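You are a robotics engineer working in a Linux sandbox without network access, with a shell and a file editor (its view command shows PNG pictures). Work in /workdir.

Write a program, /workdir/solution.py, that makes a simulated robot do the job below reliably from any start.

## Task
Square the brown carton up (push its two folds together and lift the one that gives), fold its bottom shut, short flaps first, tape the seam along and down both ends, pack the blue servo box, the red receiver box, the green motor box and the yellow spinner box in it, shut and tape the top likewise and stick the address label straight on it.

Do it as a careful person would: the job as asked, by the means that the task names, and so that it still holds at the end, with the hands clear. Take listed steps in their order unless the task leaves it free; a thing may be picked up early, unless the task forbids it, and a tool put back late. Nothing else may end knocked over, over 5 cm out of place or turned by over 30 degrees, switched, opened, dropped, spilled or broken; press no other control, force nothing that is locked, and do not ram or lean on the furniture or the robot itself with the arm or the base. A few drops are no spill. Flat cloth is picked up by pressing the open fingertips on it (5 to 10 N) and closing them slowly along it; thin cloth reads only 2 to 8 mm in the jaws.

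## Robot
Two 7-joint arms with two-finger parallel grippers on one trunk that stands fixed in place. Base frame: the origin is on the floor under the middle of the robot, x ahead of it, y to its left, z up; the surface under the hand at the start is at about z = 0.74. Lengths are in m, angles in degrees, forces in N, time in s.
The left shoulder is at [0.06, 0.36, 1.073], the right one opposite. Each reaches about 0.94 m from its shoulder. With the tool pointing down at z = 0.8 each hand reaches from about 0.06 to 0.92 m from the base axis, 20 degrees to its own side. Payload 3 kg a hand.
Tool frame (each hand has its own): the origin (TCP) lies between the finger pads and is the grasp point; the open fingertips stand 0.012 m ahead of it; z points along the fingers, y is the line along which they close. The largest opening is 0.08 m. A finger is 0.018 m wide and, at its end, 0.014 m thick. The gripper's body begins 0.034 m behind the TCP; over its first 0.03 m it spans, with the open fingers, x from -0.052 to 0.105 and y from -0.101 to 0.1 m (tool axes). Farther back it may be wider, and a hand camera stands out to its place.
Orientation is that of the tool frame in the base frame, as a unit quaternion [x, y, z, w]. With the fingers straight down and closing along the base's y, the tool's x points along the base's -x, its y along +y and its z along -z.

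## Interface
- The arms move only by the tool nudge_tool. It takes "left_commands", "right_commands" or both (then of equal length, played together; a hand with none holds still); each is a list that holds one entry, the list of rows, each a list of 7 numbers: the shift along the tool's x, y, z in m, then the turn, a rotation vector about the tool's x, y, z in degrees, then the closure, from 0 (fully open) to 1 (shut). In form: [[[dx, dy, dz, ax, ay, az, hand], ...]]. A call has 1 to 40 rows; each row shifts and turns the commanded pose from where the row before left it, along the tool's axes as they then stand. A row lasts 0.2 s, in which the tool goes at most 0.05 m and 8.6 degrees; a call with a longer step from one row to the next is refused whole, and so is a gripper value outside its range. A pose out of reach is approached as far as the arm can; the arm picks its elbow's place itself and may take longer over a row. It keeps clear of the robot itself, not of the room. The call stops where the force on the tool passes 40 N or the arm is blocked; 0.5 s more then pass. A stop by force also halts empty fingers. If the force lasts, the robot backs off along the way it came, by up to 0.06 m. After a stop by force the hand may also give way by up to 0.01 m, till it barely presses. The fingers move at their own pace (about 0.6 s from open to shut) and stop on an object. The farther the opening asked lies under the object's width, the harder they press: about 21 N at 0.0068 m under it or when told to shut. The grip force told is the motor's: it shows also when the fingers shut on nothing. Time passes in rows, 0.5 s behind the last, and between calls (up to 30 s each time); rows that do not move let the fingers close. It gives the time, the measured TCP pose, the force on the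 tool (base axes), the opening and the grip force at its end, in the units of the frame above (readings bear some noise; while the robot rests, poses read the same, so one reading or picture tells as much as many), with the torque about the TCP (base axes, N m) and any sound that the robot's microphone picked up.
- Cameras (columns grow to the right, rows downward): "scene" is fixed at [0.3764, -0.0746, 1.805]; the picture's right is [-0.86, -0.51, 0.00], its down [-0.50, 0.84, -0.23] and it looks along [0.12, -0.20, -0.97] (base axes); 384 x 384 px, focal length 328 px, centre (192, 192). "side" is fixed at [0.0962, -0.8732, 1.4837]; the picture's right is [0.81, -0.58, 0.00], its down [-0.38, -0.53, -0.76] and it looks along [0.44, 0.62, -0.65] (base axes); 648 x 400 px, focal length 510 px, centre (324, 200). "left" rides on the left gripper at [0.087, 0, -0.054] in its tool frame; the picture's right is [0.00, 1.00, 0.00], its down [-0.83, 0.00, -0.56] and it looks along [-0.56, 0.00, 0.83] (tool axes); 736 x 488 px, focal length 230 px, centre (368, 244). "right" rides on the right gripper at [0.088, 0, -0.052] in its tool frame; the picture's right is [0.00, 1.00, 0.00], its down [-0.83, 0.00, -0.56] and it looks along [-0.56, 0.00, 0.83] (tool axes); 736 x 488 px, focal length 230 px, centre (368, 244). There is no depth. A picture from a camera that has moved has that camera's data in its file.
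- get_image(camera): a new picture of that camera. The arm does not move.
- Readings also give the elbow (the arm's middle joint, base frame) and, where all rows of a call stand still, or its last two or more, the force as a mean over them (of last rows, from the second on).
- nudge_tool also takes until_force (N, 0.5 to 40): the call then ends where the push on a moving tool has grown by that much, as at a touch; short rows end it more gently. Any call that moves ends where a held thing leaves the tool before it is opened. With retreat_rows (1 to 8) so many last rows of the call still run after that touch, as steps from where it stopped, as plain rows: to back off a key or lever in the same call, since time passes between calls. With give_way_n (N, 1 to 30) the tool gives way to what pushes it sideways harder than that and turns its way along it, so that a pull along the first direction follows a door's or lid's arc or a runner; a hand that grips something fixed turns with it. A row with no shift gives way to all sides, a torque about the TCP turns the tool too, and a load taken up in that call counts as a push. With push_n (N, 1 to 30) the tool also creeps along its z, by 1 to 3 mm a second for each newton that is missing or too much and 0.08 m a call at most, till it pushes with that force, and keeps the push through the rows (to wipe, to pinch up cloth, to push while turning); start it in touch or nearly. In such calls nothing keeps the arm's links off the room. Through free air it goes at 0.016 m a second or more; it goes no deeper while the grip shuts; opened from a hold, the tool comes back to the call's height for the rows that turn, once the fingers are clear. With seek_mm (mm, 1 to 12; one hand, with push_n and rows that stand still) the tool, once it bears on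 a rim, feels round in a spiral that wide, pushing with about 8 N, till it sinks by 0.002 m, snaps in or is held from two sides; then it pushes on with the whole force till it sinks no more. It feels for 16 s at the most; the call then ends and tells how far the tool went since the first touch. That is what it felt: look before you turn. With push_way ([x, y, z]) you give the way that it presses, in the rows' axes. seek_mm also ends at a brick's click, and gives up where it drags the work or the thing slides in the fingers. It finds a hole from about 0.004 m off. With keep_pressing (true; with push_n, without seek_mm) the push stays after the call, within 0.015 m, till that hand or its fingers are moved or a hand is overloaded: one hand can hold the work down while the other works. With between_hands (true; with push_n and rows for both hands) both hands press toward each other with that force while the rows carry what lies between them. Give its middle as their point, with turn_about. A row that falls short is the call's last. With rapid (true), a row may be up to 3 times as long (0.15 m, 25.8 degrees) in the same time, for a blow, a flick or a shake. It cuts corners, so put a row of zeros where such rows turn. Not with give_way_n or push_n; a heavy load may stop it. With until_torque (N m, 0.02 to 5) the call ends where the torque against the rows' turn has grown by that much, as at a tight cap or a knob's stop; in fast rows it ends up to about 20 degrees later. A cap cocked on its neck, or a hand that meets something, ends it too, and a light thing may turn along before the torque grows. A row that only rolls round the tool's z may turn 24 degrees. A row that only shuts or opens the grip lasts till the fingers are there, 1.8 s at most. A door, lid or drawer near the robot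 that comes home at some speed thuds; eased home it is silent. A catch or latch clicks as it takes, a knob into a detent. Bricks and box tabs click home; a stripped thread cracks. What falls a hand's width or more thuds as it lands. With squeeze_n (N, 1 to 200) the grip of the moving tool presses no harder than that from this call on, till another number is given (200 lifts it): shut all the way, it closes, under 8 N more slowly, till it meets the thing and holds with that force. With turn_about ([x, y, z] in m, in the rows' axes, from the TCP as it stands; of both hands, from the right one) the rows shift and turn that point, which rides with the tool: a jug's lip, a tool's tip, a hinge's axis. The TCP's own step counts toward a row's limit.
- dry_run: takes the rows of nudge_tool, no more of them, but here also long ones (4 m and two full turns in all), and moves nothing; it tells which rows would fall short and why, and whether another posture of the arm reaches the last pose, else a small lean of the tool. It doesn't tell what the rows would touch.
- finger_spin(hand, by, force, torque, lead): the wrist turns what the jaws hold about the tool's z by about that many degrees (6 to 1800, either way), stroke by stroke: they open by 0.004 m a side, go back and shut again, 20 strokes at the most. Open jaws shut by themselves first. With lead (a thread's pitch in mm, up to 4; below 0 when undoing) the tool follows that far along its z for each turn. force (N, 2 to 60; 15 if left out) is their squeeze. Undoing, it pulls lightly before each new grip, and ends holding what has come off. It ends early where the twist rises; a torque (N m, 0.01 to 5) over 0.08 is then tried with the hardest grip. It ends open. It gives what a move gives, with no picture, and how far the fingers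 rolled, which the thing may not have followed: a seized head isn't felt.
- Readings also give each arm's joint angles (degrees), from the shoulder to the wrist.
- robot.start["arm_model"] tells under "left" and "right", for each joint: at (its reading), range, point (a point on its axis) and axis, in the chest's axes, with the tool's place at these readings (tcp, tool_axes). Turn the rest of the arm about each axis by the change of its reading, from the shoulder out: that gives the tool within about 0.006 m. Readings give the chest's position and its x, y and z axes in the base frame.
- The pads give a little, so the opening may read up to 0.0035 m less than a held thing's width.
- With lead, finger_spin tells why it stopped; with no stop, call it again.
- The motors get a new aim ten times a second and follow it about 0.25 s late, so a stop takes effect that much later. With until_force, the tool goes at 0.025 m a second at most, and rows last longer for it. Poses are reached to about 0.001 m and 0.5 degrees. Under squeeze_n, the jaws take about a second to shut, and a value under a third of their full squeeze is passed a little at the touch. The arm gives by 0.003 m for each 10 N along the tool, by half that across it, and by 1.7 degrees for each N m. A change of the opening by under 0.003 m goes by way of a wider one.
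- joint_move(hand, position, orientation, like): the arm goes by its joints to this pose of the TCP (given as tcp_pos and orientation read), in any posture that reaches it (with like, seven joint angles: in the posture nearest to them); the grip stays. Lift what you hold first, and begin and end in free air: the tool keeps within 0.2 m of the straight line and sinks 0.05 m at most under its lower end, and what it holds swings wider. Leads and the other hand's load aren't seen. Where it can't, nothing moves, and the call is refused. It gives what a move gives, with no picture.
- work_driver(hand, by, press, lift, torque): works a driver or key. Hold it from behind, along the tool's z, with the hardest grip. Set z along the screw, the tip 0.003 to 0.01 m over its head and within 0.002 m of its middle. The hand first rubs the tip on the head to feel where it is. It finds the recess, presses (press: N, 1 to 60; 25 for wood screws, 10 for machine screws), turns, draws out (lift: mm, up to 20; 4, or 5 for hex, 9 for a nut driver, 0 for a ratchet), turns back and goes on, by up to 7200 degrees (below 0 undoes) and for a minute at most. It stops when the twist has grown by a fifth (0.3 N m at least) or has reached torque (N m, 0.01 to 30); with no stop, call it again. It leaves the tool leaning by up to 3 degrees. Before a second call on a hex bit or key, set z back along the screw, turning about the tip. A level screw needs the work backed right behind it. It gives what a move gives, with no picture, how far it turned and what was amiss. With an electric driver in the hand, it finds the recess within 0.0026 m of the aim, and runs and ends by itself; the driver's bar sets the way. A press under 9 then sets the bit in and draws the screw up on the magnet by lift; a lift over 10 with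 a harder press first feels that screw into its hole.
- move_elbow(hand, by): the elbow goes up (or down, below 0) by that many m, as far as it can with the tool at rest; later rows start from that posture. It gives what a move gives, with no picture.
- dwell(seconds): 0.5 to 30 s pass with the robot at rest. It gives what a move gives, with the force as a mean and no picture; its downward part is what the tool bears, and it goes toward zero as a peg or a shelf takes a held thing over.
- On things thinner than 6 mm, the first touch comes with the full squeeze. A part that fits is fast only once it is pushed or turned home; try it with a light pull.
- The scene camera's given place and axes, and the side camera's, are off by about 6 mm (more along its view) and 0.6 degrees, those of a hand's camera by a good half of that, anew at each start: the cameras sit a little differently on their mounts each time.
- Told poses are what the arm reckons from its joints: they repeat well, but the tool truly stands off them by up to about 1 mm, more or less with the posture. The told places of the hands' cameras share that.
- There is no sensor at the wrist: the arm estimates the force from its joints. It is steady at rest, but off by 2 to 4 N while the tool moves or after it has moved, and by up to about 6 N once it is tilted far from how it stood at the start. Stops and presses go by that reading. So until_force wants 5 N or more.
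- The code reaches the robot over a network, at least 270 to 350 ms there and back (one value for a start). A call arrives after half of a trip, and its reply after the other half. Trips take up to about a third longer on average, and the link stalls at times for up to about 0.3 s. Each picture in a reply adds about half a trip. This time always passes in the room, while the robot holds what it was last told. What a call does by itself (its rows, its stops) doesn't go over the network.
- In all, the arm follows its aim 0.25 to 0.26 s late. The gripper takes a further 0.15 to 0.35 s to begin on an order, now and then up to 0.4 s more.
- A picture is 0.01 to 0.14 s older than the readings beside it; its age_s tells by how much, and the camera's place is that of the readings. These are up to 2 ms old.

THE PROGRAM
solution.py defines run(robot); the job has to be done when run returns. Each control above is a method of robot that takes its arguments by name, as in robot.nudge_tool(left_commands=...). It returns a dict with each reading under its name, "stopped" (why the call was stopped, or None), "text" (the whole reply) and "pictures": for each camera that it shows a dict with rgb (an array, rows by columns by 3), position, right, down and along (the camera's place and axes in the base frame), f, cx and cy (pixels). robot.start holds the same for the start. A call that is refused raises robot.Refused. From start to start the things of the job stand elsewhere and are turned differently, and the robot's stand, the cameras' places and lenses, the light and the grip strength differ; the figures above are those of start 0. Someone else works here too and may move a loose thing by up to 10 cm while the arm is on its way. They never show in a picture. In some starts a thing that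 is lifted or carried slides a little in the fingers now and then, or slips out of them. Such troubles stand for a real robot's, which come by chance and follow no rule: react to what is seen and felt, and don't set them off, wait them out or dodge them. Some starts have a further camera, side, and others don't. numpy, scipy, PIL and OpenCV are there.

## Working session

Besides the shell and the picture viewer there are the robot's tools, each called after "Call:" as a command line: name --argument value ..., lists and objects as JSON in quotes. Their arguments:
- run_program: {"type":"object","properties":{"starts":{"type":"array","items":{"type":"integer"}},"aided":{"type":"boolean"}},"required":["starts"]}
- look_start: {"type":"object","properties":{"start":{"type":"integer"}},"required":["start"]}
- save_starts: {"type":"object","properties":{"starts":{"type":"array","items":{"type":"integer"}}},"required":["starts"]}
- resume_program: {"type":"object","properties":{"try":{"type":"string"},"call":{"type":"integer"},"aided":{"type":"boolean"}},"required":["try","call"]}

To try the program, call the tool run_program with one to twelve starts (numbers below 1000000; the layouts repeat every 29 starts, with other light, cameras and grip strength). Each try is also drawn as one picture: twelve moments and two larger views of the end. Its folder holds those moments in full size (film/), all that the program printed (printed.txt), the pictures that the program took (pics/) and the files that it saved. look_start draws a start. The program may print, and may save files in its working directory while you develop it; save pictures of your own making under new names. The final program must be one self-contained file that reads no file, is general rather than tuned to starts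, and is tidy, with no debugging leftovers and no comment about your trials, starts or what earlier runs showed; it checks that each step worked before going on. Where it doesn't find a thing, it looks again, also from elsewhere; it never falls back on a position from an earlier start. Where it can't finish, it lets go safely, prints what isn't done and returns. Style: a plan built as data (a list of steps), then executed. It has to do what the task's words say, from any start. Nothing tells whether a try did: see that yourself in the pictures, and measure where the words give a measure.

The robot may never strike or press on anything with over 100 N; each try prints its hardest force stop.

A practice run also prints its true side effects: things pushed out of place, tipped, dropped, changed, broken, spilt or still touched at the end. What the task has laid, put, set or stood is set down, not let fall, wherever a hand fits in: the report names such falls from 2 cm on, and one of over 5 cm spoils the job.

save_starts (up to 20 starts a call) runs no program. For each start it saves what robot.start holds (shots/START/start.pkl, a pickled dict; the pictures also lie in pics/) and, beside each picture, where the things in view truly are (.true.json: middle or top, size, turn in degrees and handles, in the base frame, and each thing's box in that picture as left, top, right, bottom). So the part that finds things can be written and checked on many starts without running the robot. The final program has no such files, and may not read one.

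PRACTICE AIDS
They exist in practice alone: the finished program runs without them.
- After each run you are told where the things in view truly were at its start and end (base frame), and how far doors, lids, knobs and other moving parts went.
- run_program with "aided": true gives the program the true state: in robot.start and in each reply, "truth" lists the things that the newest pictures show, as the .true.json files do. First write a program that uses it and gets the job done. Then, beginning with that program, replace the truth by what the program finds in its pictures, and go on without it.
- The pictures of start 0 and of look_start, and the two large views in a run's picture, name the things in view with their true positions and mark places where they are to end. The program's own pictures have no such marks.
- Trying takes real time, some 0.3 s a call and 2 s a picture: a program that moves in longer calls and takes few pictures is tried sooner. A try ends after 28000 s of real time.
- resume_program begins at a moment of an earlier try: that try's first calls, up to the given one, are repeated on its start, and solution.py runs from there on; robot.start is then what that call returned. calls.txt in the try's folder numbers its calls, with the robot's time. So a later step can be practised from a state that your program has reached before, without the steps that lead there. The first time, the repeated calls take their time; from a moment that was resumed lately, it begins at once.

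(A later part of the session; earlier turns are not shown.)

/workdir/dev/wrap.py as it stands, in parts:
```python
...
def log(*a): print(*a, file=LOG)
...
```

Call:
run_program --starts '[3,4,8,12,14,19,22,25]' --aided true

```text
start 3: the program ran to its end; ended at 128 s after 57 calls; force stops 0; side effects: none; picture: runs/056_start3/film.png
truly, at the start (base frame, m): brown carton middle [0.533, -0.408, 0.742], turned -81.0 degrees; blue servo box middle [0.564, -0.119, 0.754], turned -90.0 degrees; brown carton inside top [0.488, -0.416, 0.818], turned -81.0 degrees; red receiver box middle [0.469, -0.09, 0.752], turned -98.0 degrees; green motor box middle [0.561, -0.216, 0.76], turned -92.0 degrees; yellow spinner box middle [0.681, -0.257, 0.758], turned 176.0 degrees; address label middle [0.764, -0.154, 0.815], turned -104.0 degrees; brown carton back bottom flap middle [0.469, -0.571, 0.751], turned to 0.0 degrees (shut 90.0, open 0.0); brown carton right bottom flap middle [0.477, -0.6, 0.744], turned to -0.0 degrees (shut 90.0, open 0.0); brown carton front bottom flap middle [0.445, -0.423, 0.742], turned to 0.0 degrees (shut 90.0, open 0.0); brown carton back wall middle [0.556, -0.556, 0.751], turned to 178.0 degrees (shut 90.0, open 0.0); brown carton left bottom flap middle [0.444, -0.392, 0.748], turned to 0.0 degrees (shut 90.0, open 0.0); brown carton right wall middle [0.561, -0.586, 0.744], turned to 2.0 degrees (shut 90.0, open 0.0); brown carton left wall middle [0.528, -0.379, 0.748], turned to 2.0 degrees (shut 90.0, open 0.0); yellow polishing cloth middle [0.383, 0.051, 0.763], its own corners [[0.463, 0.075, 0.743], [0.442, 0.001, 0.75], [0.402, -0.004, 0.741], [0.357, 0.134, 0.742]], 22% lying open; brown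 carton back top flap middle [0.644, -0.542, 0.751], turned to 0.0 degrees (shut 90.0, open 0.0)
truly, at the end (base frame, m): brown carton middle [0.533, -0.408, 0.742], turned -81.0 degrees; blue servo box middle [0.663, -0.065, 0.754], turned -90.0 degrees; brown carton inside top [0.488, -0.416, 0.818], turned -81.0 degrees; red receiver box middle [0.425, -0.064, 0.752], turned -90.0 degrees; green motor box middle [0.706, -0.7, 0.76], turned -90.0 degrees; yellow spinner box middle [0.394, -0.701, 0.758], turned -180.0 degrees; address label middle [0.764, -0.154, 0.815], turned -104.0 degrees; brown carton back wall middle [0.556, -0.556, 0.751], turned to 178.0 degrees (shut 90.0, open 0.0); brown carton right wall middle [0.561, -0.586, 0.744], turned to 2.0 degrees (shut 90.0, open 0.0); brown carton back top flap middle [0.644, -0.542, 0.751], turned to 0.0 degrees (shut 90.0, open 0.0); brown carton right top flap middle [0.645, -0.573, 0.744], turned to -0.0 degrees (shut 90.0, open 0.0); brown carton left wall middle [0.528, -0.379, 0.748], turned to 2.0 degrees (shut 90.0, open 0.0); brown carton left bottom flap middle [0.444, -0.392, 0.748], turned to 0.0 degrees (shut 90.0, open 0.0); brown carton back bottom flap middle [0.469, -0.571, 0.751], turned to 0.0 degrees (shut 90.0, open 0.0); brown carton right bottom flap middle [0.477, -0.6, 0.744], turned to -0.0 degrees (shut 90.0, open 0.0); brown carton front bottom flap middle [0.445, -0.423, 0.742], turned to 0.0 degrees (shut 90.0, open 0.0)
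truly, parts that move: brown carton back bottom flap turns from 90 (shut) to 0 (open) degrees: 0 at the start, 0 to 0 on the way, 0 at the end; brown carton right bottom flap turns from 90 (shut) to 0 (open) degrees: -0 at the start, -0 to -0 on the way, -0 at the end; brown carton front bottom flap turns from 90 (shut) to 0 (open) degrees: 0 at the start, 0 to 0 on the way, 0 at the end; brown carton back wall turns from 90 (shut) to 0 (open) degrees: 178 at the start, 178 to 178 on the way, 178 at the end; brown carton left bottom flap turns from 90 (shut) to 0 (open) degrees: 0 at the start, 0 to 0 on the way, 0 at the end; brown carton right wall turns from 90 (shut) to 0 (open) degrees: 2 at the start, 2 to 2 on the way, 2 at the end; brown carton left wall turns from 90 (shut) to 0 (open) degrees: 2 at the start, 2 to 2 on the way, 2 at the end; brown carton back top flap turns from 90 (shut) to 0 (open) degrees: 0 at the start, 0 to 0 on the way, 0 at the end
While trying to bring the flat carton into reach: left hand out of reach, approached as far as the arm can: row 21 (row 21: the arm is stretched; short by 0.033 m and 3.0 degrees)
FAILED at 2 call 57

start 4: the program ran to its end; ended at 86 s after 39 calls; force stops 0; side effects: none; picture: runs/056_start4/film.png
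truly, at the start (base frame, m): blue servo box middle [0.671, -0.114, 0.754], turned 22.0 degrees; brown carton inside top [0.49, -0.384, 0.818], turned -77.0 degrees; red receiver box middle [0.479, -0.192, 0.752], turned -135.0 degrees; green motor box middle [0.59, -0.209, 0.76], turned 124.0 degrees; yellow spinner box middle [0.547, -0.111, 0.758], turned -78.0 degrees; address label middle [0.767, -0.169, 0.815], turned -92.0 degrees; brown carton left bottom flap middle [0.444, -0.364, 0.748], turned to 0.0 degrees (shut 90.0, open 0.0); brown carton front bottom flap middle [0.447, -0.394, 0.742], turned to 0.0 degrees (shut 90.0, open 0.0); brown carton back bottom flap middle [0.481, -0.54, 0.751], turned to 0.0 degrees (shut 90.0, open 0.0); brown carton left wall middle [0.527, -0.345, 0.748], turned to 2.0 degrees (shut 90.0, open 0.0); brown carton back wall middle [0.568, -0.52, 0.751], turned to 178.0 degrees (shut 90.0, open 0.0); red terry cloth middle [0.627, 0.204, 0.76], its own corners [[0.617, 0.229, 0.743], [0.731, 0.228, 0.743], [0.74, 0.2, 0.743], [0.545, 0.27, 0.743]], 26% lying open
truly, at the end (base frame, m): brown carton middle [0.534, -0.374, 0.742], turned -77.0 degrees; blue servo box middle [0.671, -0.114, 0.754], turned 22.0 degrees; brown carton inside top [0.49, -0.384, 0.818], turned -77.0 degrees; red receiver box middle [0.394, -0.07, 0.752], turned -180.0 degrees; green motor box middle [0.395, -0.646, 0.76], turned 90.0 degrees; yellow spinner box middle [0.535, -0.198, 0.758], turned -89.0 degrees; address label middle [0.767, -0.169, 0.815], turned -92.0 degrees; grey sock middle [0.561, 0.03, 0.769], its own corners (two of the hem, then the upper outer ends) [[0.535, -0.005, 0.745], [0.59, 0.047, 0.749], [0.548, 0.066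, 0.75], [0.593, 0.071, 0.75]], the middle of its top edge [0.559, -0.009, 0.775], 21% lying open; grey sock middle [0.705, 0.026, 0.771], its own corners (two of the hem, then the upper outer ends) [[0.659, 0.046, 0.743], [0.695, 0.006, 0.754], [0.713, 0.034, 0.741], [0.73, 0.081, 0.742]], the middle of its top edge [0.713, 0.039, 0.83], 22% lying open; brown carton left top flap middle [0.61, -0.325, 0.748], turned to 0.0 degrees (shut 90.0, open 0.0); yellow polishing cloth middle [0.383, 0.051, 0.763], its own corners [[0.463, 0.075, 0.743], [0.442, 0.001, 0.75], [0.402, -0.004, 0.741], [0.357, 0.134, 0.742]], 22% lying open; brown carton left wall middle [0.527, -0.345, 0.748], turned to 2.0 degrees (shut 90.0, open 0.0); brown carton front top flap middle [0.62, -0.354, 0.742], turned to 0.0 degrees (shut 90.0, open 0.0); label feeder middle [0.793, -0.17, 0.777], turned -92.0 degrees; brown carton left bottom flap middle [0.444, -0.364, 0.748], turned to 0.0 degrees (shut 90.0, open 0.0); brown carton front bottom flap middle [0.447, -0.394, 0.742], turned to 0.0 degrees (shut 90.0, open 0.0)
truly, parts that move: brown carton left bottom flap turns from 90 (shut) to 0 (open) degrees: 0 at the start, 0 to 0 on the way, 0 at the end; brown carton front bottom flap turns from 90 (shut) to 0 (open) degrees: 0 at the start, 0 to 0 on the way, 0 at the end; brown carton back bottom flap turns from 90 (shut) to 0 (open) degrees: 0 at the start, 0 to 0 on the way, 0 at the end; brown carton left wall turns from 90 (shut) to 0 (open) degrees: 2 at the start, 2 to 2 on the way, 2 at the end; brown carton back wall turns from 90 (shut) to 0 (open) degrees: 178 at the start, 178 to 178 on the way, 178 at the end; brown carton back top flap turns from 90 (shut) to 0 (open)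 degrees: 0 at the start, 0 to 0 on the way, 0 at the end; brown carton front top flap turns from 90 (shut) to 0 (open) degrees: 0 at the start, 0 to 0 on the way, 0 at the end; brown carton left top flap turns from 90 (shut) to 0 (open) degrees: 0 at the start, 0 to 0 on the way, 0 at the end
While trying to make room: the yellow box isn't gripped
FAILED at 1 call 39

start 8: the program ran to its end; ended at 793 s after 316 calls; force stops 0; side effects: parcel back top is still touched; parcel front top is still touched; picture: runs/056_start8/film.png
truly, at the start (base frame, m): brown carton middle [0.471, -0.35, 0.742], turned -86.0 degrees; blue servo box middle [0.616, -0.161, 0.754], turned 106.0 degrees; brown carton inside top [0.427, -0.353, 0.818], turned -86.0 degrees; red receiver box middle [0.451, -0.147, 0.752], turned -100.0 degrees; green motor box middle [0.516, -0.065, 0.76], turned 0.0 degrees; yellow spinner box middle [0.648, -0.055, 0.758], turned 86.0 degrees; address label middle [0.764, -0.192, 0.815], turned -85.0 degrees; brown carton back bottom flap middle [0.394, -0.506, 0.751], turned to 0.0 degrees (shut 90.0, open 0.0); brown carton right bottom flap middle [0.4, -0.536, 0.744], turned to -0.0 degrees (shut 90.0, open 0.0); brown carton back wall middle [0.483, -0.499, 0.751], turned to 178.0 degrees (shut 90.0, open 0.0); brown carton right wall middle [0.485, -0.529, 0.744], turned to 2.0 degrees (shut 90.0, open 0.0); brown carton back top flap middle [0.571, -0.493, 0.751], turned to 0.0 degrees (shut 90.0, open 0.0); grey sock middle [0.705, 0.076, 0.771], its own corners (two of the hem, then the upper outer ends) [[0.659, 0.096, 0.743], [0.695, 0.056, 0.754], [0.713, 0.084, 0.741], [0.73, 0.131, 0.742]], the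 middle of its top edge [0.713, 0.089, 0.83], 22% lying open; grey sock middle [0.561, 0.08, 0.769], its own corners (two of the hem, then the upper outer ends) [[0.535, 0.045, 0.745], [0.59, 0.097, 0.749], [0.548, 0.116, 0.75], [0.593, 0.121, 0.75]], the middle of its top edge [0.559, 0.041, 0.775], 21% lying open; brown carton front bottom flap middle [0.383, -0.356, 0.742], turned to 0.0 degrees (shut 90.0, open 0.0); brown carton left bottom flap middle [0.384, -0.326, 0.748], turned to 0.0 degrees (shut 90.0, open 0.0)
truly, at the end (base frame, m): brown carton middle [0.545, -0.239, 0.792], turned 2.0 degrees; blue servo box middle [0.543, -0.281, 0.757], turned 2.0 degrees; brown carton inside top [0.547, -0.315, 0.748], turned 2.0 degrees; red receiver box middle [0.544, -0.351, 0.759], turned -88.0 degrees; green motor box middle [0.543, -0.287, 0.791], turned -178.0 degrees; yellow spinner box middle [0.545, -0.35, 0.789], turned 92.0 degrees; address label middle [0.764, -0.192, 0.815], turned -85.0 degrees; brown carton left top flap middle [0.476, -0.319, 0.839], turned to 89.7 degrees (shut 90.0, open 0.0); brown carton front top flap middle [0.546, -0.277, 0.844], turned to 88.2 degrees (shut 90.0, open 0.0); brown carton back top flap middle [0.542, -0.354, 0.844], turned to 88.6 degrees (shut 90.0, open 0.0); brown carton left wall middle [0.438, -0.319, 0.792], turned to 92.3 degrees (shut 90.0, open 0.0); brown carton left bottom flap middle [0.476, -0.319, 0.745], turned to 89.7 degrees (shut 90.0, open 0.0); brown carton back wall middle [0.543, -0.392, 0.792], turned to 87.7 degrees (shut 90.0, open 0.0); brown carton right top flap middle [0.613, -0.312, 0.839], turned to 90.8 degrees (shut 90.0, open 0.0); brown carton front bottom flap middle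 [0.546, -0.277, 0.742], turned to 90.0 degrees (shut 90.0, open 0.0); brown carton back bottom flap middle [0.542, -0.354, 0.742], turned to 90.0 degrees (shut 90.0, open 0.0)
truly, parts that move: brown carton back bottom flap turns from 90 (shut) to 0 (open) degrees: 0 at the start, 0 to 90.3 on the way, 90 at the end; brown carton right bottom flap turns from 90 (shut) to 0 (open) degrees: -0 at the start, -0 to 150.9 on the way, 89.7 at the end; brown carton back wall turns from 90 (shut) to 0 (open) degrees: 178 at the start, 45 to 178 on the way, 87.7 at the end; brown carton right wall turns from 90 (shut) to 0 (open) degrees: 2 at the start, 2 to 135 on the way, 92.3 at the end; brown carton back top flap turns from 90 (shut) to 0 (open) degrees: 0 at the start, -121.1 to 90.3 on the way, 88.6 at the end; brown carton front bottom flap turns from 90 (shut) to 0 (open) degrees: 0 at the start, -0.1 to 90.3 on the way, 90 at the end; brown carton left bottom flap turns from 90 (shut) to 0 (open) degrees: 0 at the start, 0 to 150.7 on the way, 89.7 at the end; brown carton front top flap turns from 90 (shut) to 0 (open) degrees: 0 at the start, -125 to 90.3 on the way, 88.2 at the end
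While trying to tape the top: stopped in row 1 (right hand): the held thing left the tool; the commanded pose is now the measured one
FAILED at 18 call 316

start 12: the program ran to its end; ended at 91 s after 39 calls; force stops 0; side effects: none; picture: runs/056_start12/film.png
truly, at the start (base frame, m): brown carton middle [0.672, -0.368, 0.742], turned -114.0 degrees; blue servo box middle [0.575, -0.089, 0.754], turned 75.0 degrees; brown carton inside top [0.631, -0.35, 0.818], turned -114.0 degrees; red receiver box middle [0.502, -0.121, 0.752], turned 1.0 degrees; green motor box middle [0.592, -0.18, 0.76], turned -123.0 degrees; yellow spinner box middle [0.525, -0.272, 0.758], turned 75.0 degrees; address label middle [0.838, -0.205, 0.815], turned -62.0 degrees; grey sock middle [0.661, 0.03, 0.769], its own corners (two of the hem, then the upper outer ends) [[0.635, -0.005, 0.745], [0.69, 0.047, 0.749], [0.648, 0.066, 0.75], [0.693, 0.071, 0.75]], the middle of its top edge [0.659, -0.009, 0.775], 21% lying open; yellow polishing cloth middle [0.483, 0.051, 0.763], its own corners [[0.563, 0.075, 0.743], [0.542, 0.001, 0.75], [0.502, -0.004, 0.741], [0.457, 0.134, 0.742]], 22% lying open; grey sock middle [0.805, 0.026, 0.771], its own corners (two of the hem, then the upper outer ends) [[0.759, 0.046, 0.743], [0.795, 0.006, 0.754], [0.813, 0.034, 0.741], [0.83, 0.081, 0.742]], the middle of its top edge [0.813, 0.039, 0.83], 22% lying open; brown carton back bottom flap middle [0.53, -0.468, 0.751], turned to 0.0 degrees (shut 90.0, open 0.0); brown carton right bottom flap middle [0.521, -0.498, 0.744], turned to -0.0 degrees (shut 90.0, open 0.0); red terry cloth middle [0.727, 0.204, 0.76], its own corners [[0.717, 0.229, 0.743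], [0.831, 0.228, 0.743], [0.84, 0.2, 0.743], [0.645, 0.27, 0.743]], 26% lying open; brown carton back wall middle [0.611, -0.505, 0.751], turned to 178.0 degrees (shut 90.0, open 0.0); brown carton left bottom flap middle [0.607, -0.306, 0.748], turned to 0.0 degrees (shut 90.0, open 0.0); brown carton right wall middle [0.599, -0.532, 0.744], turned to 2.0 degrees (shut 90.0, open 0.0)
truly, at the end (base frame, m): brown carton middle [0.672, -0.368, 0.742], turned -114.0 degrees; blue servo box middle [0.71, -0.085, 0.754], turned 97.0 degrees; brown carton inside top [0.631, -0.35, 0.818], turned -114.0 degrees; red receiver box middle [0.796, -0.069, 0.752], turned 179.0 degrees; green motor box middle [0.64, -0.152, 0.76], turned -122.0 degrees; yellow spinner box middle [0.525, -0.272, 0.758], turned 75.0 degrees; address label middle [0.838, -0.205, 0.815], turned -62.0 degrees; brown carton left bottom flap middle [0.607, -0.306, 0.748], turned to 0.0 degrees (shut 90.0, open 0.0); brown carton front bottom flap middle [0.591, -0.332, 0.742], turned to 0.0 degrees (shut 90.0, open 0.0); brown carton left wall middle [0.684, -0.34, 0.748], turned to 2.0 degrees (shut 90.0, open 0.0); grey sock middle [0.661, 0.03, 0.769], its own corners (two of the hem, then the upper outer ends) [[0.635, -0.005, 0.745], [0.69, 0.047, 0.749], [0.648, 0.066, 0.75], [0.693, 0.071, 0.75]], the middle of its top edge [0.659, -0.009, 0.775], 21% lying open; yellow polishing cloth middle [0.483, 0.051, 0.763], its own corners [[0.563, 0.075, 0.743], [0.542, 0.001, 0.75], [0.502, -0.004, 0.741], [0.457, 0.134, 0.742]], 22% lying open; brown carton left top flap middle [0.762, -0.375, 0.748], turned to 0.0 degrees (shut 90.0, open 0.0); label feeder middle [0.861, -0.193, 0.777], turned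 -62.0 degrees; brown carton front top flap middle [0.753, -0.404, 0.742], turned to 0.0 degrees (shut 90.0, open 0.0); brown carton back bottom flap middle [0.53, -0.468, 0.751], turned to 0.0 degrees (shut 90.0, open 0.0)
truly, parts that move: brown carton back bottom flap turns from 90 (shut) to 0 (open) degrees: 0 at the start, 0 to 0 on the way, 0 at the end; brown carton right bottom flap turns from 90 (shut) to 0 (open) degrees: -0 at the start, -0 to -0 on the way, -0 at the end; brown carton back wall turns from 90 (shut) to 0 (open) degrees: 178 at the start, 178 to 178 on the way, 178 at the end; brown carton left bottom flap turns from 90 (shut) to 0 (open) degrees: 0 at the start, 0 to 0 on the way, 0 at the end; brown carton right wall turns from 90 (shut) to 0 (open) degrees: 2 at the start, 2 to 2 on the way, 2 at the end; brown carton back top flap turns from 90 (shut) to 0 (open) degrees: 0 at the start, 0 to 0 on the way, 0 at the end; brown carton right top flap turns from 90 (shut) to 0 (open) degrees: -0 at the start, -0 to -0 on the way, -0 at the end; brown carton front bottom flap turns from 90 (shut) to 0 (open) degrees: 0 at the start, 0 to 0 on the way, 0 at the end
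While trying to make room: the green box isn't gripped
FAILED at 1 call 39

start 14: the program ran to its end; ended at 66 s after 29 calls; force stops 0; side effects: none; picture: runs/056_start14/film.png
truly, at the start (base frame, m): brown carton middle [0.563, -0.267, 0.742], turned -77.0 degrees; blue servo box middle [0.438, -0.101, 0.754], turned -88.0 degrees; brown carton inside top [0.519, -0.277, 0.818], turned -77.0 degrees; red receiver box middle [0.419, -0.017, 0.752], turned 176.0 degrees; green motor box middle [0.551, -0.091, 0.76], turned 64.0 degrees; yellow spinner box middle [0.581, -0.01, 0.758], turned 1.0 degrees; address label middle [0.752, -0.133, 0.815], turned -92.0 degrees; brown carton back bottom flap middle [0.51, -0.433, 0.751], turned to 0.0 degrees (shut 90.0, open 0.0); brown carton back wall middle [0.597, -0.413, 0.751], turned to 178.0 degrees (shut 90.0, open 0.0); brown carton right bottom flap middle [0.521, -0.462, 0.744], turned to -0.0 degrees (shut 90.0, open 0.0); brown carton front bottom flap middle [0.476, -0.287, 0.742], turned to 0.0 degrees (shut 90.0, open 0.0); brown carton right wall middle [0.604, -0.443, 0.744], turned to 2.0 degrees (shut 90.0, open 0.0); brown carton left bottom flap middle [0.473, -0.257, 0.748], turned to 0.0 degrees (shut 90.0, open 0.0); brown carton left wall middle [0.556, -0.238, 0.748], turned to 2.0 degrees (shut 90.0, open 0.0); brown carton back top flap middle [0.683, -0.393, 0.751], turned to 0.0 degrees (shut 90.0, open 0.0); brown carton right top flap middle [0.686, -0.423, 0.744], turned to -0.0 degrees (shut 90.0, open 0.0)
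truly, at the end (base frame, m): brown carton middle [0.563, -0.267, 0.742], turned -77.0 degrees; blue servo box middle [0.667, -0.04, 0.754], turned -90.0 degrees; brown carton inside top [0.519, -0.277, 0.818], turned -77.0 degrees; red receiver box middle [0.419, -0.017, 0.752], turned 176.0 degrees; green motor box middle [0.55, -0.091, 0.76], turned 63.0 degrees; yellow spinner box middle [0.581, -0.01, 0.758], turned 1.0 degrees; address label middle [0.752, -0.133, 0.815], turned -92.0 degrees; brown carton left wall middle [0.556, -0.238, 0.748], turned to 2.0 degrees (shut 90.0, open 0.0); brown carton left top flap middle [0.638, -0.218, 0.748], turned to 0.0 degrees (shut 90.0, open 0.0); brown carton left bottom flap middle [0.473, -0.257, 0.748], turned to 0.0 degrees (shut 90.0, open 0.0); brown carton front top flap middle [0.649, -0.247, 0.742], turned to 0.0 degrees (shut 90.0, open 0.0); brown carton front bottom flap middle [0.476, -0.287, 0.742], turned to 0.0 degrees (shut 90.0, open 0.0); grey sock middle [0.561, 0.13, 0.769], its own corners (two of the hem, then the upper outer ends) [[0.535, 0.095, 0.745], [0.59, 0.147, 0.749], [0.548, 0.166, 0.75], [0.593, 0.171, 0.75]], the middle of its top edge [0.559, 0.091, 0.775], 21% lying open; label feeder middle [0.778, -0.133, 0.777], turned -92.0 degrees; grey sock middle [0.705, 0.126, 0.771], its own corners (two of the hem, then the upper outer ends) [[0.659, 0.146, 0.743], [0.695, 0.106, 0.754], [0.713, 0.134, 0.741], [0.73, 0.181, 0.742]], the middle of its top edge [0.713, 0.139, 0.83], 22% lying open; yellow polishing cloth middle [0.383, 0.151, 0.763], its own corners [[0.462, 0.175, 0.743], [0.442, 0.101, 0.75], [0.401, 0.096, 0.741], [0.357, 0.234, 0.742]], 22% lying open
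truly, parts that move: brown carton back bottom flap turns from 90 (shut) to 0 (open) degrees: 0 at the start, 0 to 0 on the way, 0 at the end; brown carton back wall turns from 90 (shut) to 0 (open) degrees: 178 at the start, 178 to 178 on the way, 178 at the end; brown carton right bottom flap turns from 90 (shut) to 0 (open) degrees: -0 at the start, -0 to -0 on the way, -0 at the end; brown carton front bottom flap turns from 90 (shut) to 0 (open) degrees: 0 at the start, 0 to 0 on the way, 0 at the end; brown carton right wall turns from 90 (shut) to 0 (open) degrees: 2 at the start, 2 to 2 on the way, 2 at the end; brown carton left bottom flap turns from 90 (shut) to 0 (open) degrees: 0 at the start, 0 to 0 on the way, 0 at the end; brown carton left wall turns from 90 (shut) to 0 (open) degrees: 2 at the start, 2 to 2 on the way, 2 at the end; brown carton back top flap turns from 90 (shut) to 0 (open) degrees: 0 at the start, 0 to 0 on the way, 0 at the end
While trying to make room: stopped in row 2 (right hand): the held thing left the tool; the commanded pose is now the measured one
FAILED at 1 call 29

start 19: the program ran to its end; ended at 60 s after 27 calls; force stops 0; side effects: parcel label is still touched; picture: runs/056_start19/film.png
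truly, at the start (base frame, m): brown carton middle [0.698, -0.278, 0.742], turned -100.0 degrees; blue servo box middle [0.699, -0.025, 0.754], turned -161.0 degrees; brown carton inside top [0.654, -0.27, 0.818], turned -100.0 degrees; red receiver box middle [0.524, -0.048, 0.752], turned 58.0 degrees; green motor box middle [0.794, -0.011, 0.76], turned -60.0 degrees; yellow spinner box middle [0.612, -0.065, 0.758], turned -83.0 degrees; address label middle [0.871, -0.133, 0.815], turned -92.0 degrees; yellow polishing cloth middle [0.483, 0.151, 0.763], its own corners [[0.562, 0.175, 0.743], [0.542, 0.101, 0.75], [0.501, 0.096, 0.741], [0.457, 0.234, 0.742]], 22% lying open; brown carton back bottom flap middle [0.585, -0.41, 0.751], turned to 0.0 degrees (shut 90.0, open 0.0); brown carton right bottom flap middle [0.584, -0.441, 0.744], turned to -0.0 degrees (shut 90.0, open 0.0); brown carton back wall middle [0.673, -0.425, 0.751], turned to 178.0 degrees (shut 90.0, open 0.0); grey sock middle [0.661, 0.13, 0.769], its own corners (two of the hem, then the upper outer ends) [[0.635, 0.095, 0.745], [0.69, 0.147, 0.749], [0.648, 0.166, 0.75], [0.693, 0.171, 0.75]], the middle of its top edge [0.659, 0.091, 0.775], 21% lying open; brown carton right wall middle [0.668, -0.455, 0.744], turned to 2.0 degrees (shut 90.0, open 0.0); brown carton front bottom flap middle [0.611, -0.263, 0.742], turned to 0.0 degrees (shut 90.0, open 0.0); brown carton left bottom flap middle [0.62, -0.234, 0.748], turned to 0.0 degrees (shut 90.0, open 0.0); brown carton back top flap middle [0.76, -0.44, 0.751], turned to 0.0 degrees (shut 90.0, open 0.0)
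truly, at the end (base frame, m): brown carton middle [0.698, -0.278, 0.742], turned -100.0 degrees; blue servo box middle [0.699, -0.025, 0.754], turned -161.0 degrees; brown carton inside top [0.654, -0.27, 0.818], turned -100.0 degrees; red receiver box middle [0.495, 0.036, 0.752], turned 90.0 degrees; green motor box middle [0.794, -0.011, 0.76], turned -60.0 degrees; yellow spinner box middle [0.612, -0.065, 0.758], turned -83.0 degrees; address label middle [0.871, -0.133, 0.815], turned -92.0 degrees; grey sock middle [0.805, 0.126, 0.771], its own corners (two of the hem, then the upper outer ends) [[0.759, 0.146, 0.743], [0.795, 0.106, 0.754], [0.813, 0.134, 0.741], [0.83, 0.181, 0.742]], the middle of its top edge [0.813, 0.139, 0.83], 22% lying open; label feeder middle [0.897, -0.134, 0.777], turned -92.0 degrees; grey sock middle [0.661, 0.13, 0.769], its own corners (two of the hem, then the upper outer ends) [[0.635, 0.095, 0.745], [0.69, 0.147, 0.749], [0.648, 0.166, 0.75], [0.693, 0.171, 0.75]], the middle of its top edge [0.659, 0.091, 0.775], 21% lying open; brown carton left top flap middle [0.787, -0.262, 0.748], turned to 0.0 degrees (shut 90.0, open 0.0); brown carton left wall middle [0.703, -0.248, 0.748], turned to 2.0 degrees (shut 90.0, open 0.0); brown carton front top flap middle [0.786, -0.293, 0.742], turned to 0.0 degrees (shut 90.0, open 0.0); brown carton left bottom flap middle [0.62, -0.234, 0.748], turned to 0.0 degrees (shut 90.0, open 0.0); brown carton front bottom flap middle [0.611, -0.263, 0.742], turned to 0.0 degrees (shut 90.0, open 0.0); red terry cloth middle [0.727, 0.304, 0.76], its own corners [[0.717, 0.329, 0.743], [0.831, 0.328, 0.743], [0.84, 0.3, 0.743], [0.644, 0.37, 0.743]], 26% lying open
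truly, parts that move: brown carton back bottom flap turns from 90 (shut) to 0 (open) degrees: 0 at the start, 0 to 0 on the way, 0 at the end; brown carton right bottom flap turns from 90 (shut) to 0 (open) degrees: -0 at the start, -0 to -0 on the way, -0 at the end; brown carton back wall turns from 90 (shut) to 0 (open) degrees: 178 at the start, 178 to 178 on the way, 178 at the end; brown carton right wall turns from 90 (shut) to 0 (open) degrees: 2 at the start, 2 to 2 on the way, 2 at the end; brown carton front bottom flap turns from 90 (shut) to 0 (open) degrees: 0 at the start, 0 to 0 on the way, 0 at the end; brown carton left bottom flap turns from 90 (shut) to 0 (open) degrees: 0 at the start, 0 to 0 on the way, 0 at the end; brown carton back top flap turns from 90 (shut) to 0 (open) degrees: 0 at the start, 0 to 0 on the way, 0 at the end; brown carton right top flap turns from 90 (shut) to 0 (open) degrees: -0 at the start, -0 to -0 on the way, -0 at the end
While trying to make room: the hand met something at the green box
FAILED at 1 call 27

start 22: the program ran to its end; ended at 40 s after 16 calls; force stops 0; side effects: parcel label feed is still touched; picture: runs/056_start22/film.png
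truly, at the start (base frame, m): brown carton middle [0.464, -0.247, 0.742], turned -83.0 degrees; blue servo box middle [0.544, -0.061, 0.754], turned 167.0 degrees; brown carton inside top [0.42, -0.252, 0.818], turned -83.0 degrees; red receiver box middle [0.429, 0.011, 0.752], turned 91.0 degrees; green motor box middle [0.685, 0.008, 0.76], turned -169.0 degrees; yellow spinner box middle [0.798, 0.001, 0.758], turned -84.0 degrees; address label middle [0.737, -0.141, 0.815], turned -86.0 degrees; grey sock middle [0.561, 0.13, 0.769], its own corners (two of the hem, then the upper outer ends) [[0.535, 0.095, 0.745], [0.59, 0.147, 0.749], [0.548, 0.166, 0.75], [0.593, 0.171, 0.75]], the middle of its top edge [0.559, 0.091, 0.775], 21% lying open; grey sock middle [0.705, 0.126, 0.771], its own corners (two of the hem, then the upper outer ends) [[0.659, 0.146, 0.743], [0.695, 0.106, 0.754], [0.713, 0.134, 0.741], [0.73, 0.181, 0.742]], the middle of its top edge [0.713, 0.139, 0.83], 22% lying open; brown carton back wall middle [0.482, -0.396, 0.751], turned to 178.0 degrees (shut 90.0, open 0.0); red terry cloth middle [0.627, 0.304, 0.76], its own corners [[0.617, 0.329, 0.743], [0.731, 0.328, 0.743], [0.74, 0.3, 0.743], [0.544, 0.37, 0.743]], 26% lying open; brown carton back top flap middle [0.57, -0.385, 0.751], turned to 0.0 degrees (shut 90.0, open 0.0); brown carton right wall middle [0.485, -0.426, 0.744], turned to 2.0 degrees (shut 90.0, open 0.0); yellow polishing cloth middle [0.383, 0.151, 0.763], its own corners [[0.462, 0.175, 0.743], [0.442, 0.101, 0.75], [0.401, 0.096, 0.741], [0.357, 0.234, 0.742]], 22% lying open; brown carton back bottom flap middle [0.394, -0.406, 0.751], turned to 0.0 degrees (shut 90.0, open 0.0); brown carton right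 bottom flap middle [0.401, -0.436, 0.744], turned to -0.0 degrees (shut 90.0, open 0.0)
truly, at the end (base frame, m): brown carton middle [0.464, -0.247, 0.742], turned -83.0 degrees; blue servo box middle [0.544, -0.061, 0.754], turned 167.0 degrees; brown carton inside top [0.42, -0.252, 0.818], turned -83.0 degrees; red receiver box middle [0.429, 0.011, 0.752], turned 91.0 degrees; green motor box middle [0.685, 0.008, 0.76], turned -169.0 degrees; yellow spinner box middle [0.798, 0.001, 0.758], turned -84.0 degrees; address label middle [0.737, -0.141, 0.815], turned -86.0 degrees; label feeder middle [0.763, -0.14, 0.777], turned -86.0 degrees; grey sock middle [0.705, 0.126, 0.771], its own corners (two of the hem, then the upper outer ends) [[0.659, 0.146, 0.743], [0.695, 0.106, 0.754], [0.713, 0.134, 0.741], [0.73, 0.181, 0.742]], the middle of its top edge [0.713, 0.139, 0.83], 22% lying open; grey sock middle [0.561, 0.13, 0.769], its own corners (two of the hem, then the upper outer ends) [[0.535, 0.095, 0.745], [0.59, 0.147, 0.749], [0.548, 0.166, 0.75], [0.593, 0.171, 0.75]], the middle of its top edge [0.559, 0.091, 0.775], 21% lying open; orange t-shirt middle [0.872, 0.31, 0.775], its own corners (two of the hem, then the upper outer ends) [[0.791, 0.315, 0.742], [0.867, 0.333, 0.741], [0.888, 0.212, 0.741], [0.811, 0.383, 0.743]], the middle of its top edge [0.964, 0.258, 0.742], 17% lying open; brown carton left top flap middle [0.545, -0.207, 0.748], turned to 0.0 degrees (shut 90.0, open 0.0); brown carton front top flap middle [0.552, -0.236, 0.742], turned to 0.0 degrees (shut 90.0, open 0.0); red terry cloth middle [0.627, 0.304, 0.76], its own corners [[0.617, 0.329, 0.743], [0.731, 0.328, 0.743], [0.74, 0.3, 0.743], [0.544, 0.37, 0.743]],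 26% lying open; yellow polishing cloth middle [0.383, 0.151, 0.763], its own corners [[0.462, 0.175, 0.743], [0.442, 0.101, 0.75], [0.401, 0.096, 0.741], [0.357, 0.234, 0.742]], 22% lying open; brown carton left wall middle [0.46, -0.217, 0.748], turned to 2.0 degrees (shut 90.0, open 0.0)
truly, parts that move: brown carton back wall turns from 90 (shut) to 0 (open) degrees: 178 at the start, 178 to 178 on the way, 178 at the end; brown carton back top flap turns from 90 (shut) to 0 (open) degrees: 0 at the start, 0 to 0 on the way, 0 at the end; brown carton right wall turns from 90 (shut) to 0 (open) degrees: 2 at the start, 2 to 2 on the way, 2 at the end; brown carton back bottom flap turns from 90 (shut) to 0 (open) degrees: 0 at the start, 0 to 0 on the way, 0 at the end; brown carton right bottom flap turns from 90 (shut) to 0 (open) degrees: -0 at the start, -0 to -0 on the way, -0 at the end; brown carton right top flap turns from 90 (shut) to 0 (open) degrees: -0 at the start, -0 to -0 on the way, -0 at the end; brown carton left top flap turns from 90 (shut) to 0 (open) degrees: 0 at the start, 0 to 0 on the way, 0 at the end; brown carton front top flap turns from 90 (shut) to 0 (open) degrees: 0 at the start, 0 to 0 on the way, 0 at the end
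While trying to make room: the hand met something at the yellow box
FAILED at 1 call 16

start 25: the program ran to its end; ended at 83 s after 38 calls; force stops 0; side effects: parcel label feed is still touched; picture: runs/056_start25/film.png
truly, at the start (base frame, m): brown carton middle [0.734, -0.263, 0.742], turned -77.0 degrees; blue servo box middle [0.561, -0.169, 0.754], turned -17.0 degrees; brown carton inside top [0.691, -0.274, 0.818], turned -77.0 degrees; red receiver box middle [0.734, -0.078, 0.752], turned 61.0 degrees; green motor box middle [0.646, -0.105, 0.76], turned 180.0 degrees; yellow spinner box middle [0.823, 0.005, 0.758], turned 123.0 degrees; address label middle [0.877, -0.129, 0.815], turned -72.0 degrees; brown carton back bottom flap middle [0.682, -0.43, 0.751], turned to 0.0 degrees (shut 90.0, open 0.0); yellow polishing cloth middle [0.483, 0.151, 0.763], its own corners [[0.562, 0.175, 0.743], [0.542, 0.101, 0.75], [0.501, 0.096, 0.741], [0.457, 0.234, 0.742]], 22% lying open; brown carton front bottom flap middle [0.648, -0.284, 0.742], turned to 0.0 degrees (shut 90.0, open 0.0); brown carton left bottom flap middle [0.645, -0.253, 0.748], turned to 0.0 degrees (shut 90.0, open 0.0); brown carton back wall middle [0.769, -0.409, 0.751], turned to 178.0 degrees (shut 90.0, open 0.0); brown carton left wall middle [0.727, -0.234, 0.748], turned to 2.0 degrees (shut 90.0, open 0.0); grey sock middle [0.661, 0.13, 0.769], its own corners (two of the hem, then the upper outer ends) [[0.635, 0.095, 0.745], [0.69, 0.147, 0.749], [0.648, 0.166, 0.75], [0.693, 0.171, 0.75]], the middle of its top edge [0.659, 0.091, 0.775], 21% lying open; brown carton back top flap middle [0.855, -0.389, 0.751], turned to 0.0 degrees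 (shut 90.0, open 0.0); red tape gun middle [0.704, -0.701, 0.769], turned -2.0 degrees
truly, at the end (base frame, m): brown carton middle [0.734, -0.263, 0.742], turned -77.0 degrees; blue servo box middle [0.664, -0.009, 0.754], turned 0.0 degrees; brown carton inside top [0.691, -0.274, 0.818], turned -77.0 degrees; red receiver box middle [0.734, -0.078, 0.752], turned 61.0 degrees; green motor box middle [0.489, 0.036, 0.76], turned -180.0 degrees; yellow spinner box middle [0.823, 0.005, 0.758], turned 123.0 degrees; address label middle [0.877, -0.129, 0.815], turned -72.0 degrees; grey sock middle [0.804, 0.126, 0.771], its own corners (two of the hem, then the upper outer ends) [[0.759, 0.146, 0.743], [0.795, 0.106, 0.754], [0.813, 0.134, 0.741], [0.83, 0.181, 0.742]], the middle of its top edge [0.812, 0.139, 0.829], 22% lying open; label feeder middle [0.901, -0.121, 0.777], turned -72.0 degrees; grey sock middle [0.661, 0.13, 0.769], its own corners (two of the hem, then the upper outer ends) [[0.635, 0.095, 0.745], [0.69, 0.147, 0.749], [0.648, 0.166, 0.75], [0.693, 0.171, 0.75]], the middle of its top edge [0.659, 0.091, 0.775], 21% lying open; brown carton left top flap middle [0.81, -0.214, 0.748], turned to 0.0 degrees (shut 90.0, open 0.0); brown carton front top flap middle [0.821, -0.243, 0.742], turned to 0.0 degrees (shut 90.0, open 0.0); brown carton left wall middle [0.727, -0.234, 0.748], turned to 2.0 degrees (shut 90.0, open 0.0); brown carton left bottom flap middle [0.645, -0.253, 0.748], turned to 0.0 degrees (shut 90.0, open 0.0); brown carton front bottom flap middle [0.648, -0.284, 0.742], turned to 0.0 degrees (shut 90.0, open 0.0); yellow polishing cloth middle [0.483, 0.151, 0.763], its own corners [[0.562, 0.175, 0.743], [0.542, 0.101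, 0.75], [0.501, 0.096, 0.741], [0.457, 0.234, 0.742]], 22% lying open
truly, parts that move: brown carton back bottom flap turns from 90 (shut) to 0 (open) degrees: 0 at the start, 0 to 0 on the way, 0 at the end; brown carton front bottom flap turns from 90 (shut) to 0 (open) degrees: 0 at the start, 0 to 0 on the way, 0 at the end; brown carton left bottom flap turns from 90 (shut) to 0 (open) degrees: 0 at the start, 0 to 0 on the way, 0 at the end; brown carton back wall turns from 90 (shut) to 0 (open) degrees: 178 at the start, 178 to 178 on the way, 178 at the end; brown carton left wall turns from 90 (shut) to 0 (open) degrees: 2 at the start, 2 to 2 on the way, 2 at the end; brown carton back top flap turns from 90 (shut) to 0 (open) degrees: 0 at the start, 0 to 0 on the way, 0 at the end; brown carton right bottom flap turns from 90 (shut) to 0 (open) degrees: -0 at the start, -0 to -0 on the way, -0 at the end; brown carton right wall turns from 90 (shut) to 0 (open) degrees: 2 at the start, 2 to 2 on the way, 2 at the end
While trying to make room: the hand met something at the yellow box
FAILED at 1 call 38
```

```bash
cd /workdir; for s in 4 12 14; do echo "--- $s"; dev/lg 056_start$s/ 0 1 | grep -E 'STOCK' | cut -c1-330;  dev/lg 056_start$s/ 1 | tail -9 | sed -E 's/\|L [^|]*\|/|/; s/C\[.*=-?[0-9]+ //' | cut -c1-200; done
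```

```text
--- 4
--- 12
--- 14awk: fatal: cannot open file `/workdir/runs/056_start4/calls.txt/log.txt' for reading: Not a directory
awk: fatal: cannot open file `/workdir/runs/056_start4/calls.txt/log.txt' for reading: Not a directory
awk: fatal: cannot open file `/workdir/runs/056_start12/calls.txt/log.txt' for reading: Not a directory
awk: fatal: cannot open file `/workdir/runs/056_start12/calls.txt/log.txt' for reading: Not a directory
awk: fatal: cannot open file `/workdir/runs/056_start14/calls.txt/log.txt' for reading: Not a directory
awk: fatal: cannot open file `/workdir/runs/056_start14/calls.txt/log.txt' for reading: Not a directory
```

```bash
cd /workdir; for s in 19 22 25; do echo "--- $s"; dev/lg 056_start$s/ 0 1 | grep -E 'STOCK' | cut -c1-330;  dev/lg 056_start$s/ 1 | tail -6 | sed -E 's/\|L [^|]*\|/|/; s/C\[.*=-?[0-9]+ //' | cut -c1-200; done; echo; dev/lg 056_start3/ 2 | cut -c1-200 | tail -4;  dev/lg 056_start8/ 18 | sed -E 's/(add|blu|gre|red|yel)\[[^]]*\] //g' | cut -c1-190 | tail -12
```

```text
--- 19
--- 22
--- 25
awk: fatal: cannot open file `/workdir/runs/056_start19/calls.txt/log.txt' for reading: Not a directory
awk: fatal: cannot open file `/workdir/runs/056_start19/calls.txt/log.txt' for reading: Not a directory
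awk: fatal: cannot open file `/workdir/runs/056_start22/calls.txt/log.txt' for reading: Not a directory
awk: fatal: cannot open file `/workdir/runs/056_start22/calls.txt/log.txt' for reading: Not a directory
awk: fatal: cannot open file `/workdir/runs/056_start25/calls.txt/log.txt' for reading: Not a directory
awk: fatal: cannot open file `/workdir/runs/056_start25/calls.txt/log.txt' for reading: Not a directory
awk: fatal: cannot open file `/workdir/runs/056_start3/calls.txt/log.txt' for reading: Not a directory
awk: fatal: cannot open file `/workdir/runs/056_start8/calls.txt/log.txt' for reading: Not a directory
```

```bash
cd /workdir; cat > dev/lg <<'EOF'
#!/bin/bash
# lg RUN[:START] STEP [STEP2] : the log of these steps, shortened
r=${1/:/_start}; d=/workdir/runs/$r; [ -d $d ] || d=$(ls -d /workdir/runs/$r* | head -1); awk -v a="$2" -v b="${3:-$2}" '/^====/{on=($2>=a && $2<=b)} on' $d/log.txt | sed -E 's/ q-?[0-9]+(,-?[0-9]+){6}//g; s/ nudge / /; s/; the commanded pose is now the measured one//'
EOF
for s in 4 12 14 19 22 25; do echo "--- $s"; dev/lg 056:$s 1 | tail -8 | grep -v peak | sed -E 's/\|L [^|]*\|/|/; s/[A-Z][a-z]=-?[0-9]+ //g' | cut -c1-160; done; echo; dev/lg 056:3 2 | cut -c1-200 | tail -3;  dev/lg 056:8 18 | sed -E 's/(add|blu|gre|red|yel)\[[^]]*\] //g' | cut -c1-190 | tail -8
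```

```text
--- 4
[33] set_down:1142 t74 |R 392,-646,779 F1,-0,3 w58.5
[34] set_down:1143 t75 |R 392,-646,839 F0,-1,-1 w58.5
[35] pick:1126 t81 |R 546,-111,853 F-0,-0,2 w77.5
   FIT yellow 546,-111 101.8 q0.51 from 547,-111 100.0
[37] pick:1131 t82 |R 546,-111,806 F-1,0,2 w77.5 ## yel[539,-171,758 y-89 t0] 
[38] pick:1132 t84 |R 547,-112,776 F-0,0,2 w77.5 ## yel[535,-198,758 y-89 t0] 
[39] pick:1134 t86 |R 547,-111,776 F1,0,2 w0.0
--- 12
[33] set_down:1142 t78 |R 796,-69,763 F-1,1,1 w52.4
[34] set_down:1143 t79 |R 796,-69,823 F-1,1,0 w52.4
[35] pick:1126 t85 |R 594,-180,854 F-1,0,0 w77.4 ## 
   FIT green 593,-181 237.1 q0.51 from 593,-180 237.2
[37] pick:1131 t87 |R 594,-181,810 F-2,1,1 w77.4 ## gre[640,-152,760 y-122 t0] 
[38] pick:1132 t89 |R 593,-181,779 F-2,0,-1 w77.4
[39] pick:1134 t91 |R 593,-181,779 F-2,0,-0 w0.0
--- 14
[23] set_down:1143 t54 |R 665,-41,828 F1,1,0 w70.0
[24] pick:1126 t58 |R 550,-92,855 F-0,1,0 w76.9
   FIT green 550,-91 243.8 q0.96 from 550,-92 247.7
[26] pick:1131 t60 |R 550,-92,810 F1,1,1 w76.9
[27] pick:1132 t62 |R 550,-91,780 F1,0,-1 w76.9
[28] pick:1134 t64 |R 550,-92,779 F1,1,-1 w54.5
[29] pick:1135 t66 |R 550,-92,819 F0,2,-0 w0.0 STOP stopped in row 2 (right hand): the held thing left the tool ## gre[550,-91,760 y63 t0] 
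--- 19
[21] set_down:1141 t50 |R 492,36,764 F-0,-0,-0 w40.6 ## red[495,36,753 y90 t0] 
[22] set_down:1142 t51 |R 492,36,764 F-0,-1,1 w51.5 ## red[495,36,752 y90 t0] 
[23] set_down:1143 t52 |R 491,36,823 F1,0,-1 w51.5
[24] pick:1126 t56 |R 796,-11,854 F1,-1,0 w69.6
   FIT green 796,-8 120.0 q0.82 from 796,-12 120.5
[26] pick:1131 t58 |R 796,-7,810 F-1,-0,0 w69.6
[27] pick:1132 t60 |R 796,-7,788 F-1,-1,0 w69.6 STOP stopped in row 1 (right hand): the force on the tool changed by as much as was asked; the commanded pose no
--- 22
==== 1 make room after call 12 cpu 7
[13] pick:1126 t35 |R 797,-1,851 F-1,-1,0 w62.0 ## 
   FIT yellow 799,1 96.0 q0.63 from 797,-1 96.7
[15] pick:1131 t38 |R 798,1,805 F1,-1,1 w62.0
[16] pick:1132 t40 |R 800,1,783 F-1,-0,11 w62.0
--- 25
[32] set_down:1141 t71 |R 489,36,779 F1,1,1 w47.5 ## gre[489,36,760 y-180 t0] 
[33] set_down:1142 t72 |R 489,36,779 F1,0,0 w58.5
[34] set_down:1143 t74 |R 488,36,839 F1,-0,-1 w58.5
[35] pick:1126 t79 |R 824,6,850 F0,2,2 w62.5
   FIT yellow 823,6 123.2 q0.72 from 823,7 126.3
[37] pick:1131 t81 |R 823,6,805 F-0,2,1 w62.5
[38] pick:1132 t83 |R 824,6,786 F-2,3,3 w62.5 STOP stopped in row 1 (right hand): the force on the tool changed by as much as was asked; the commanded pose now 

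==== 2 bring the flat carton into reach after call 56 cpu 16
[57] see_carton:1105 t128 |L 489,-333,970 F-0,1,-1 w80.0 |R 591,-596,963 F-2,-1,1 w80.0 <left hand out of reach, approached as far as the arm can: row 21 (row 21: the arm is stretched; short by 0.033 
   peak 3 sites 
   FIT gun 781,-741 15.7 q0.70 from 780,-742 15.7
[310] take_gun:1373 t784 |R 592,-760,807 F0,-2,-0 w55.8
[311] take_gun:1374 t786 |R 592,-760,777 F1,-2,-1 w55.8 ## 
[312] take_gun:1376 t788 |R 592,-760,777 F1,-2,0 w21.9 ## gun[630,-731,769 y16 t0] 
[313] take_gun:1377 t789 |R 592,-760,808 F3,-1,-5 w21.9 ## gun[630,-731,799 y16 t0] 
[314] take_gun:1378 t792 |R 592,-760,1027 F2,-2,-2 w0.0 ## 
[316] tape:1407 t793 |R 593,-759,1027 F0,-1,-2 w0.0 STOP stopped in row 1 (right hand): the held thing left the tool ## Bt=89 Ft=88 
   peak 13 sites 
```

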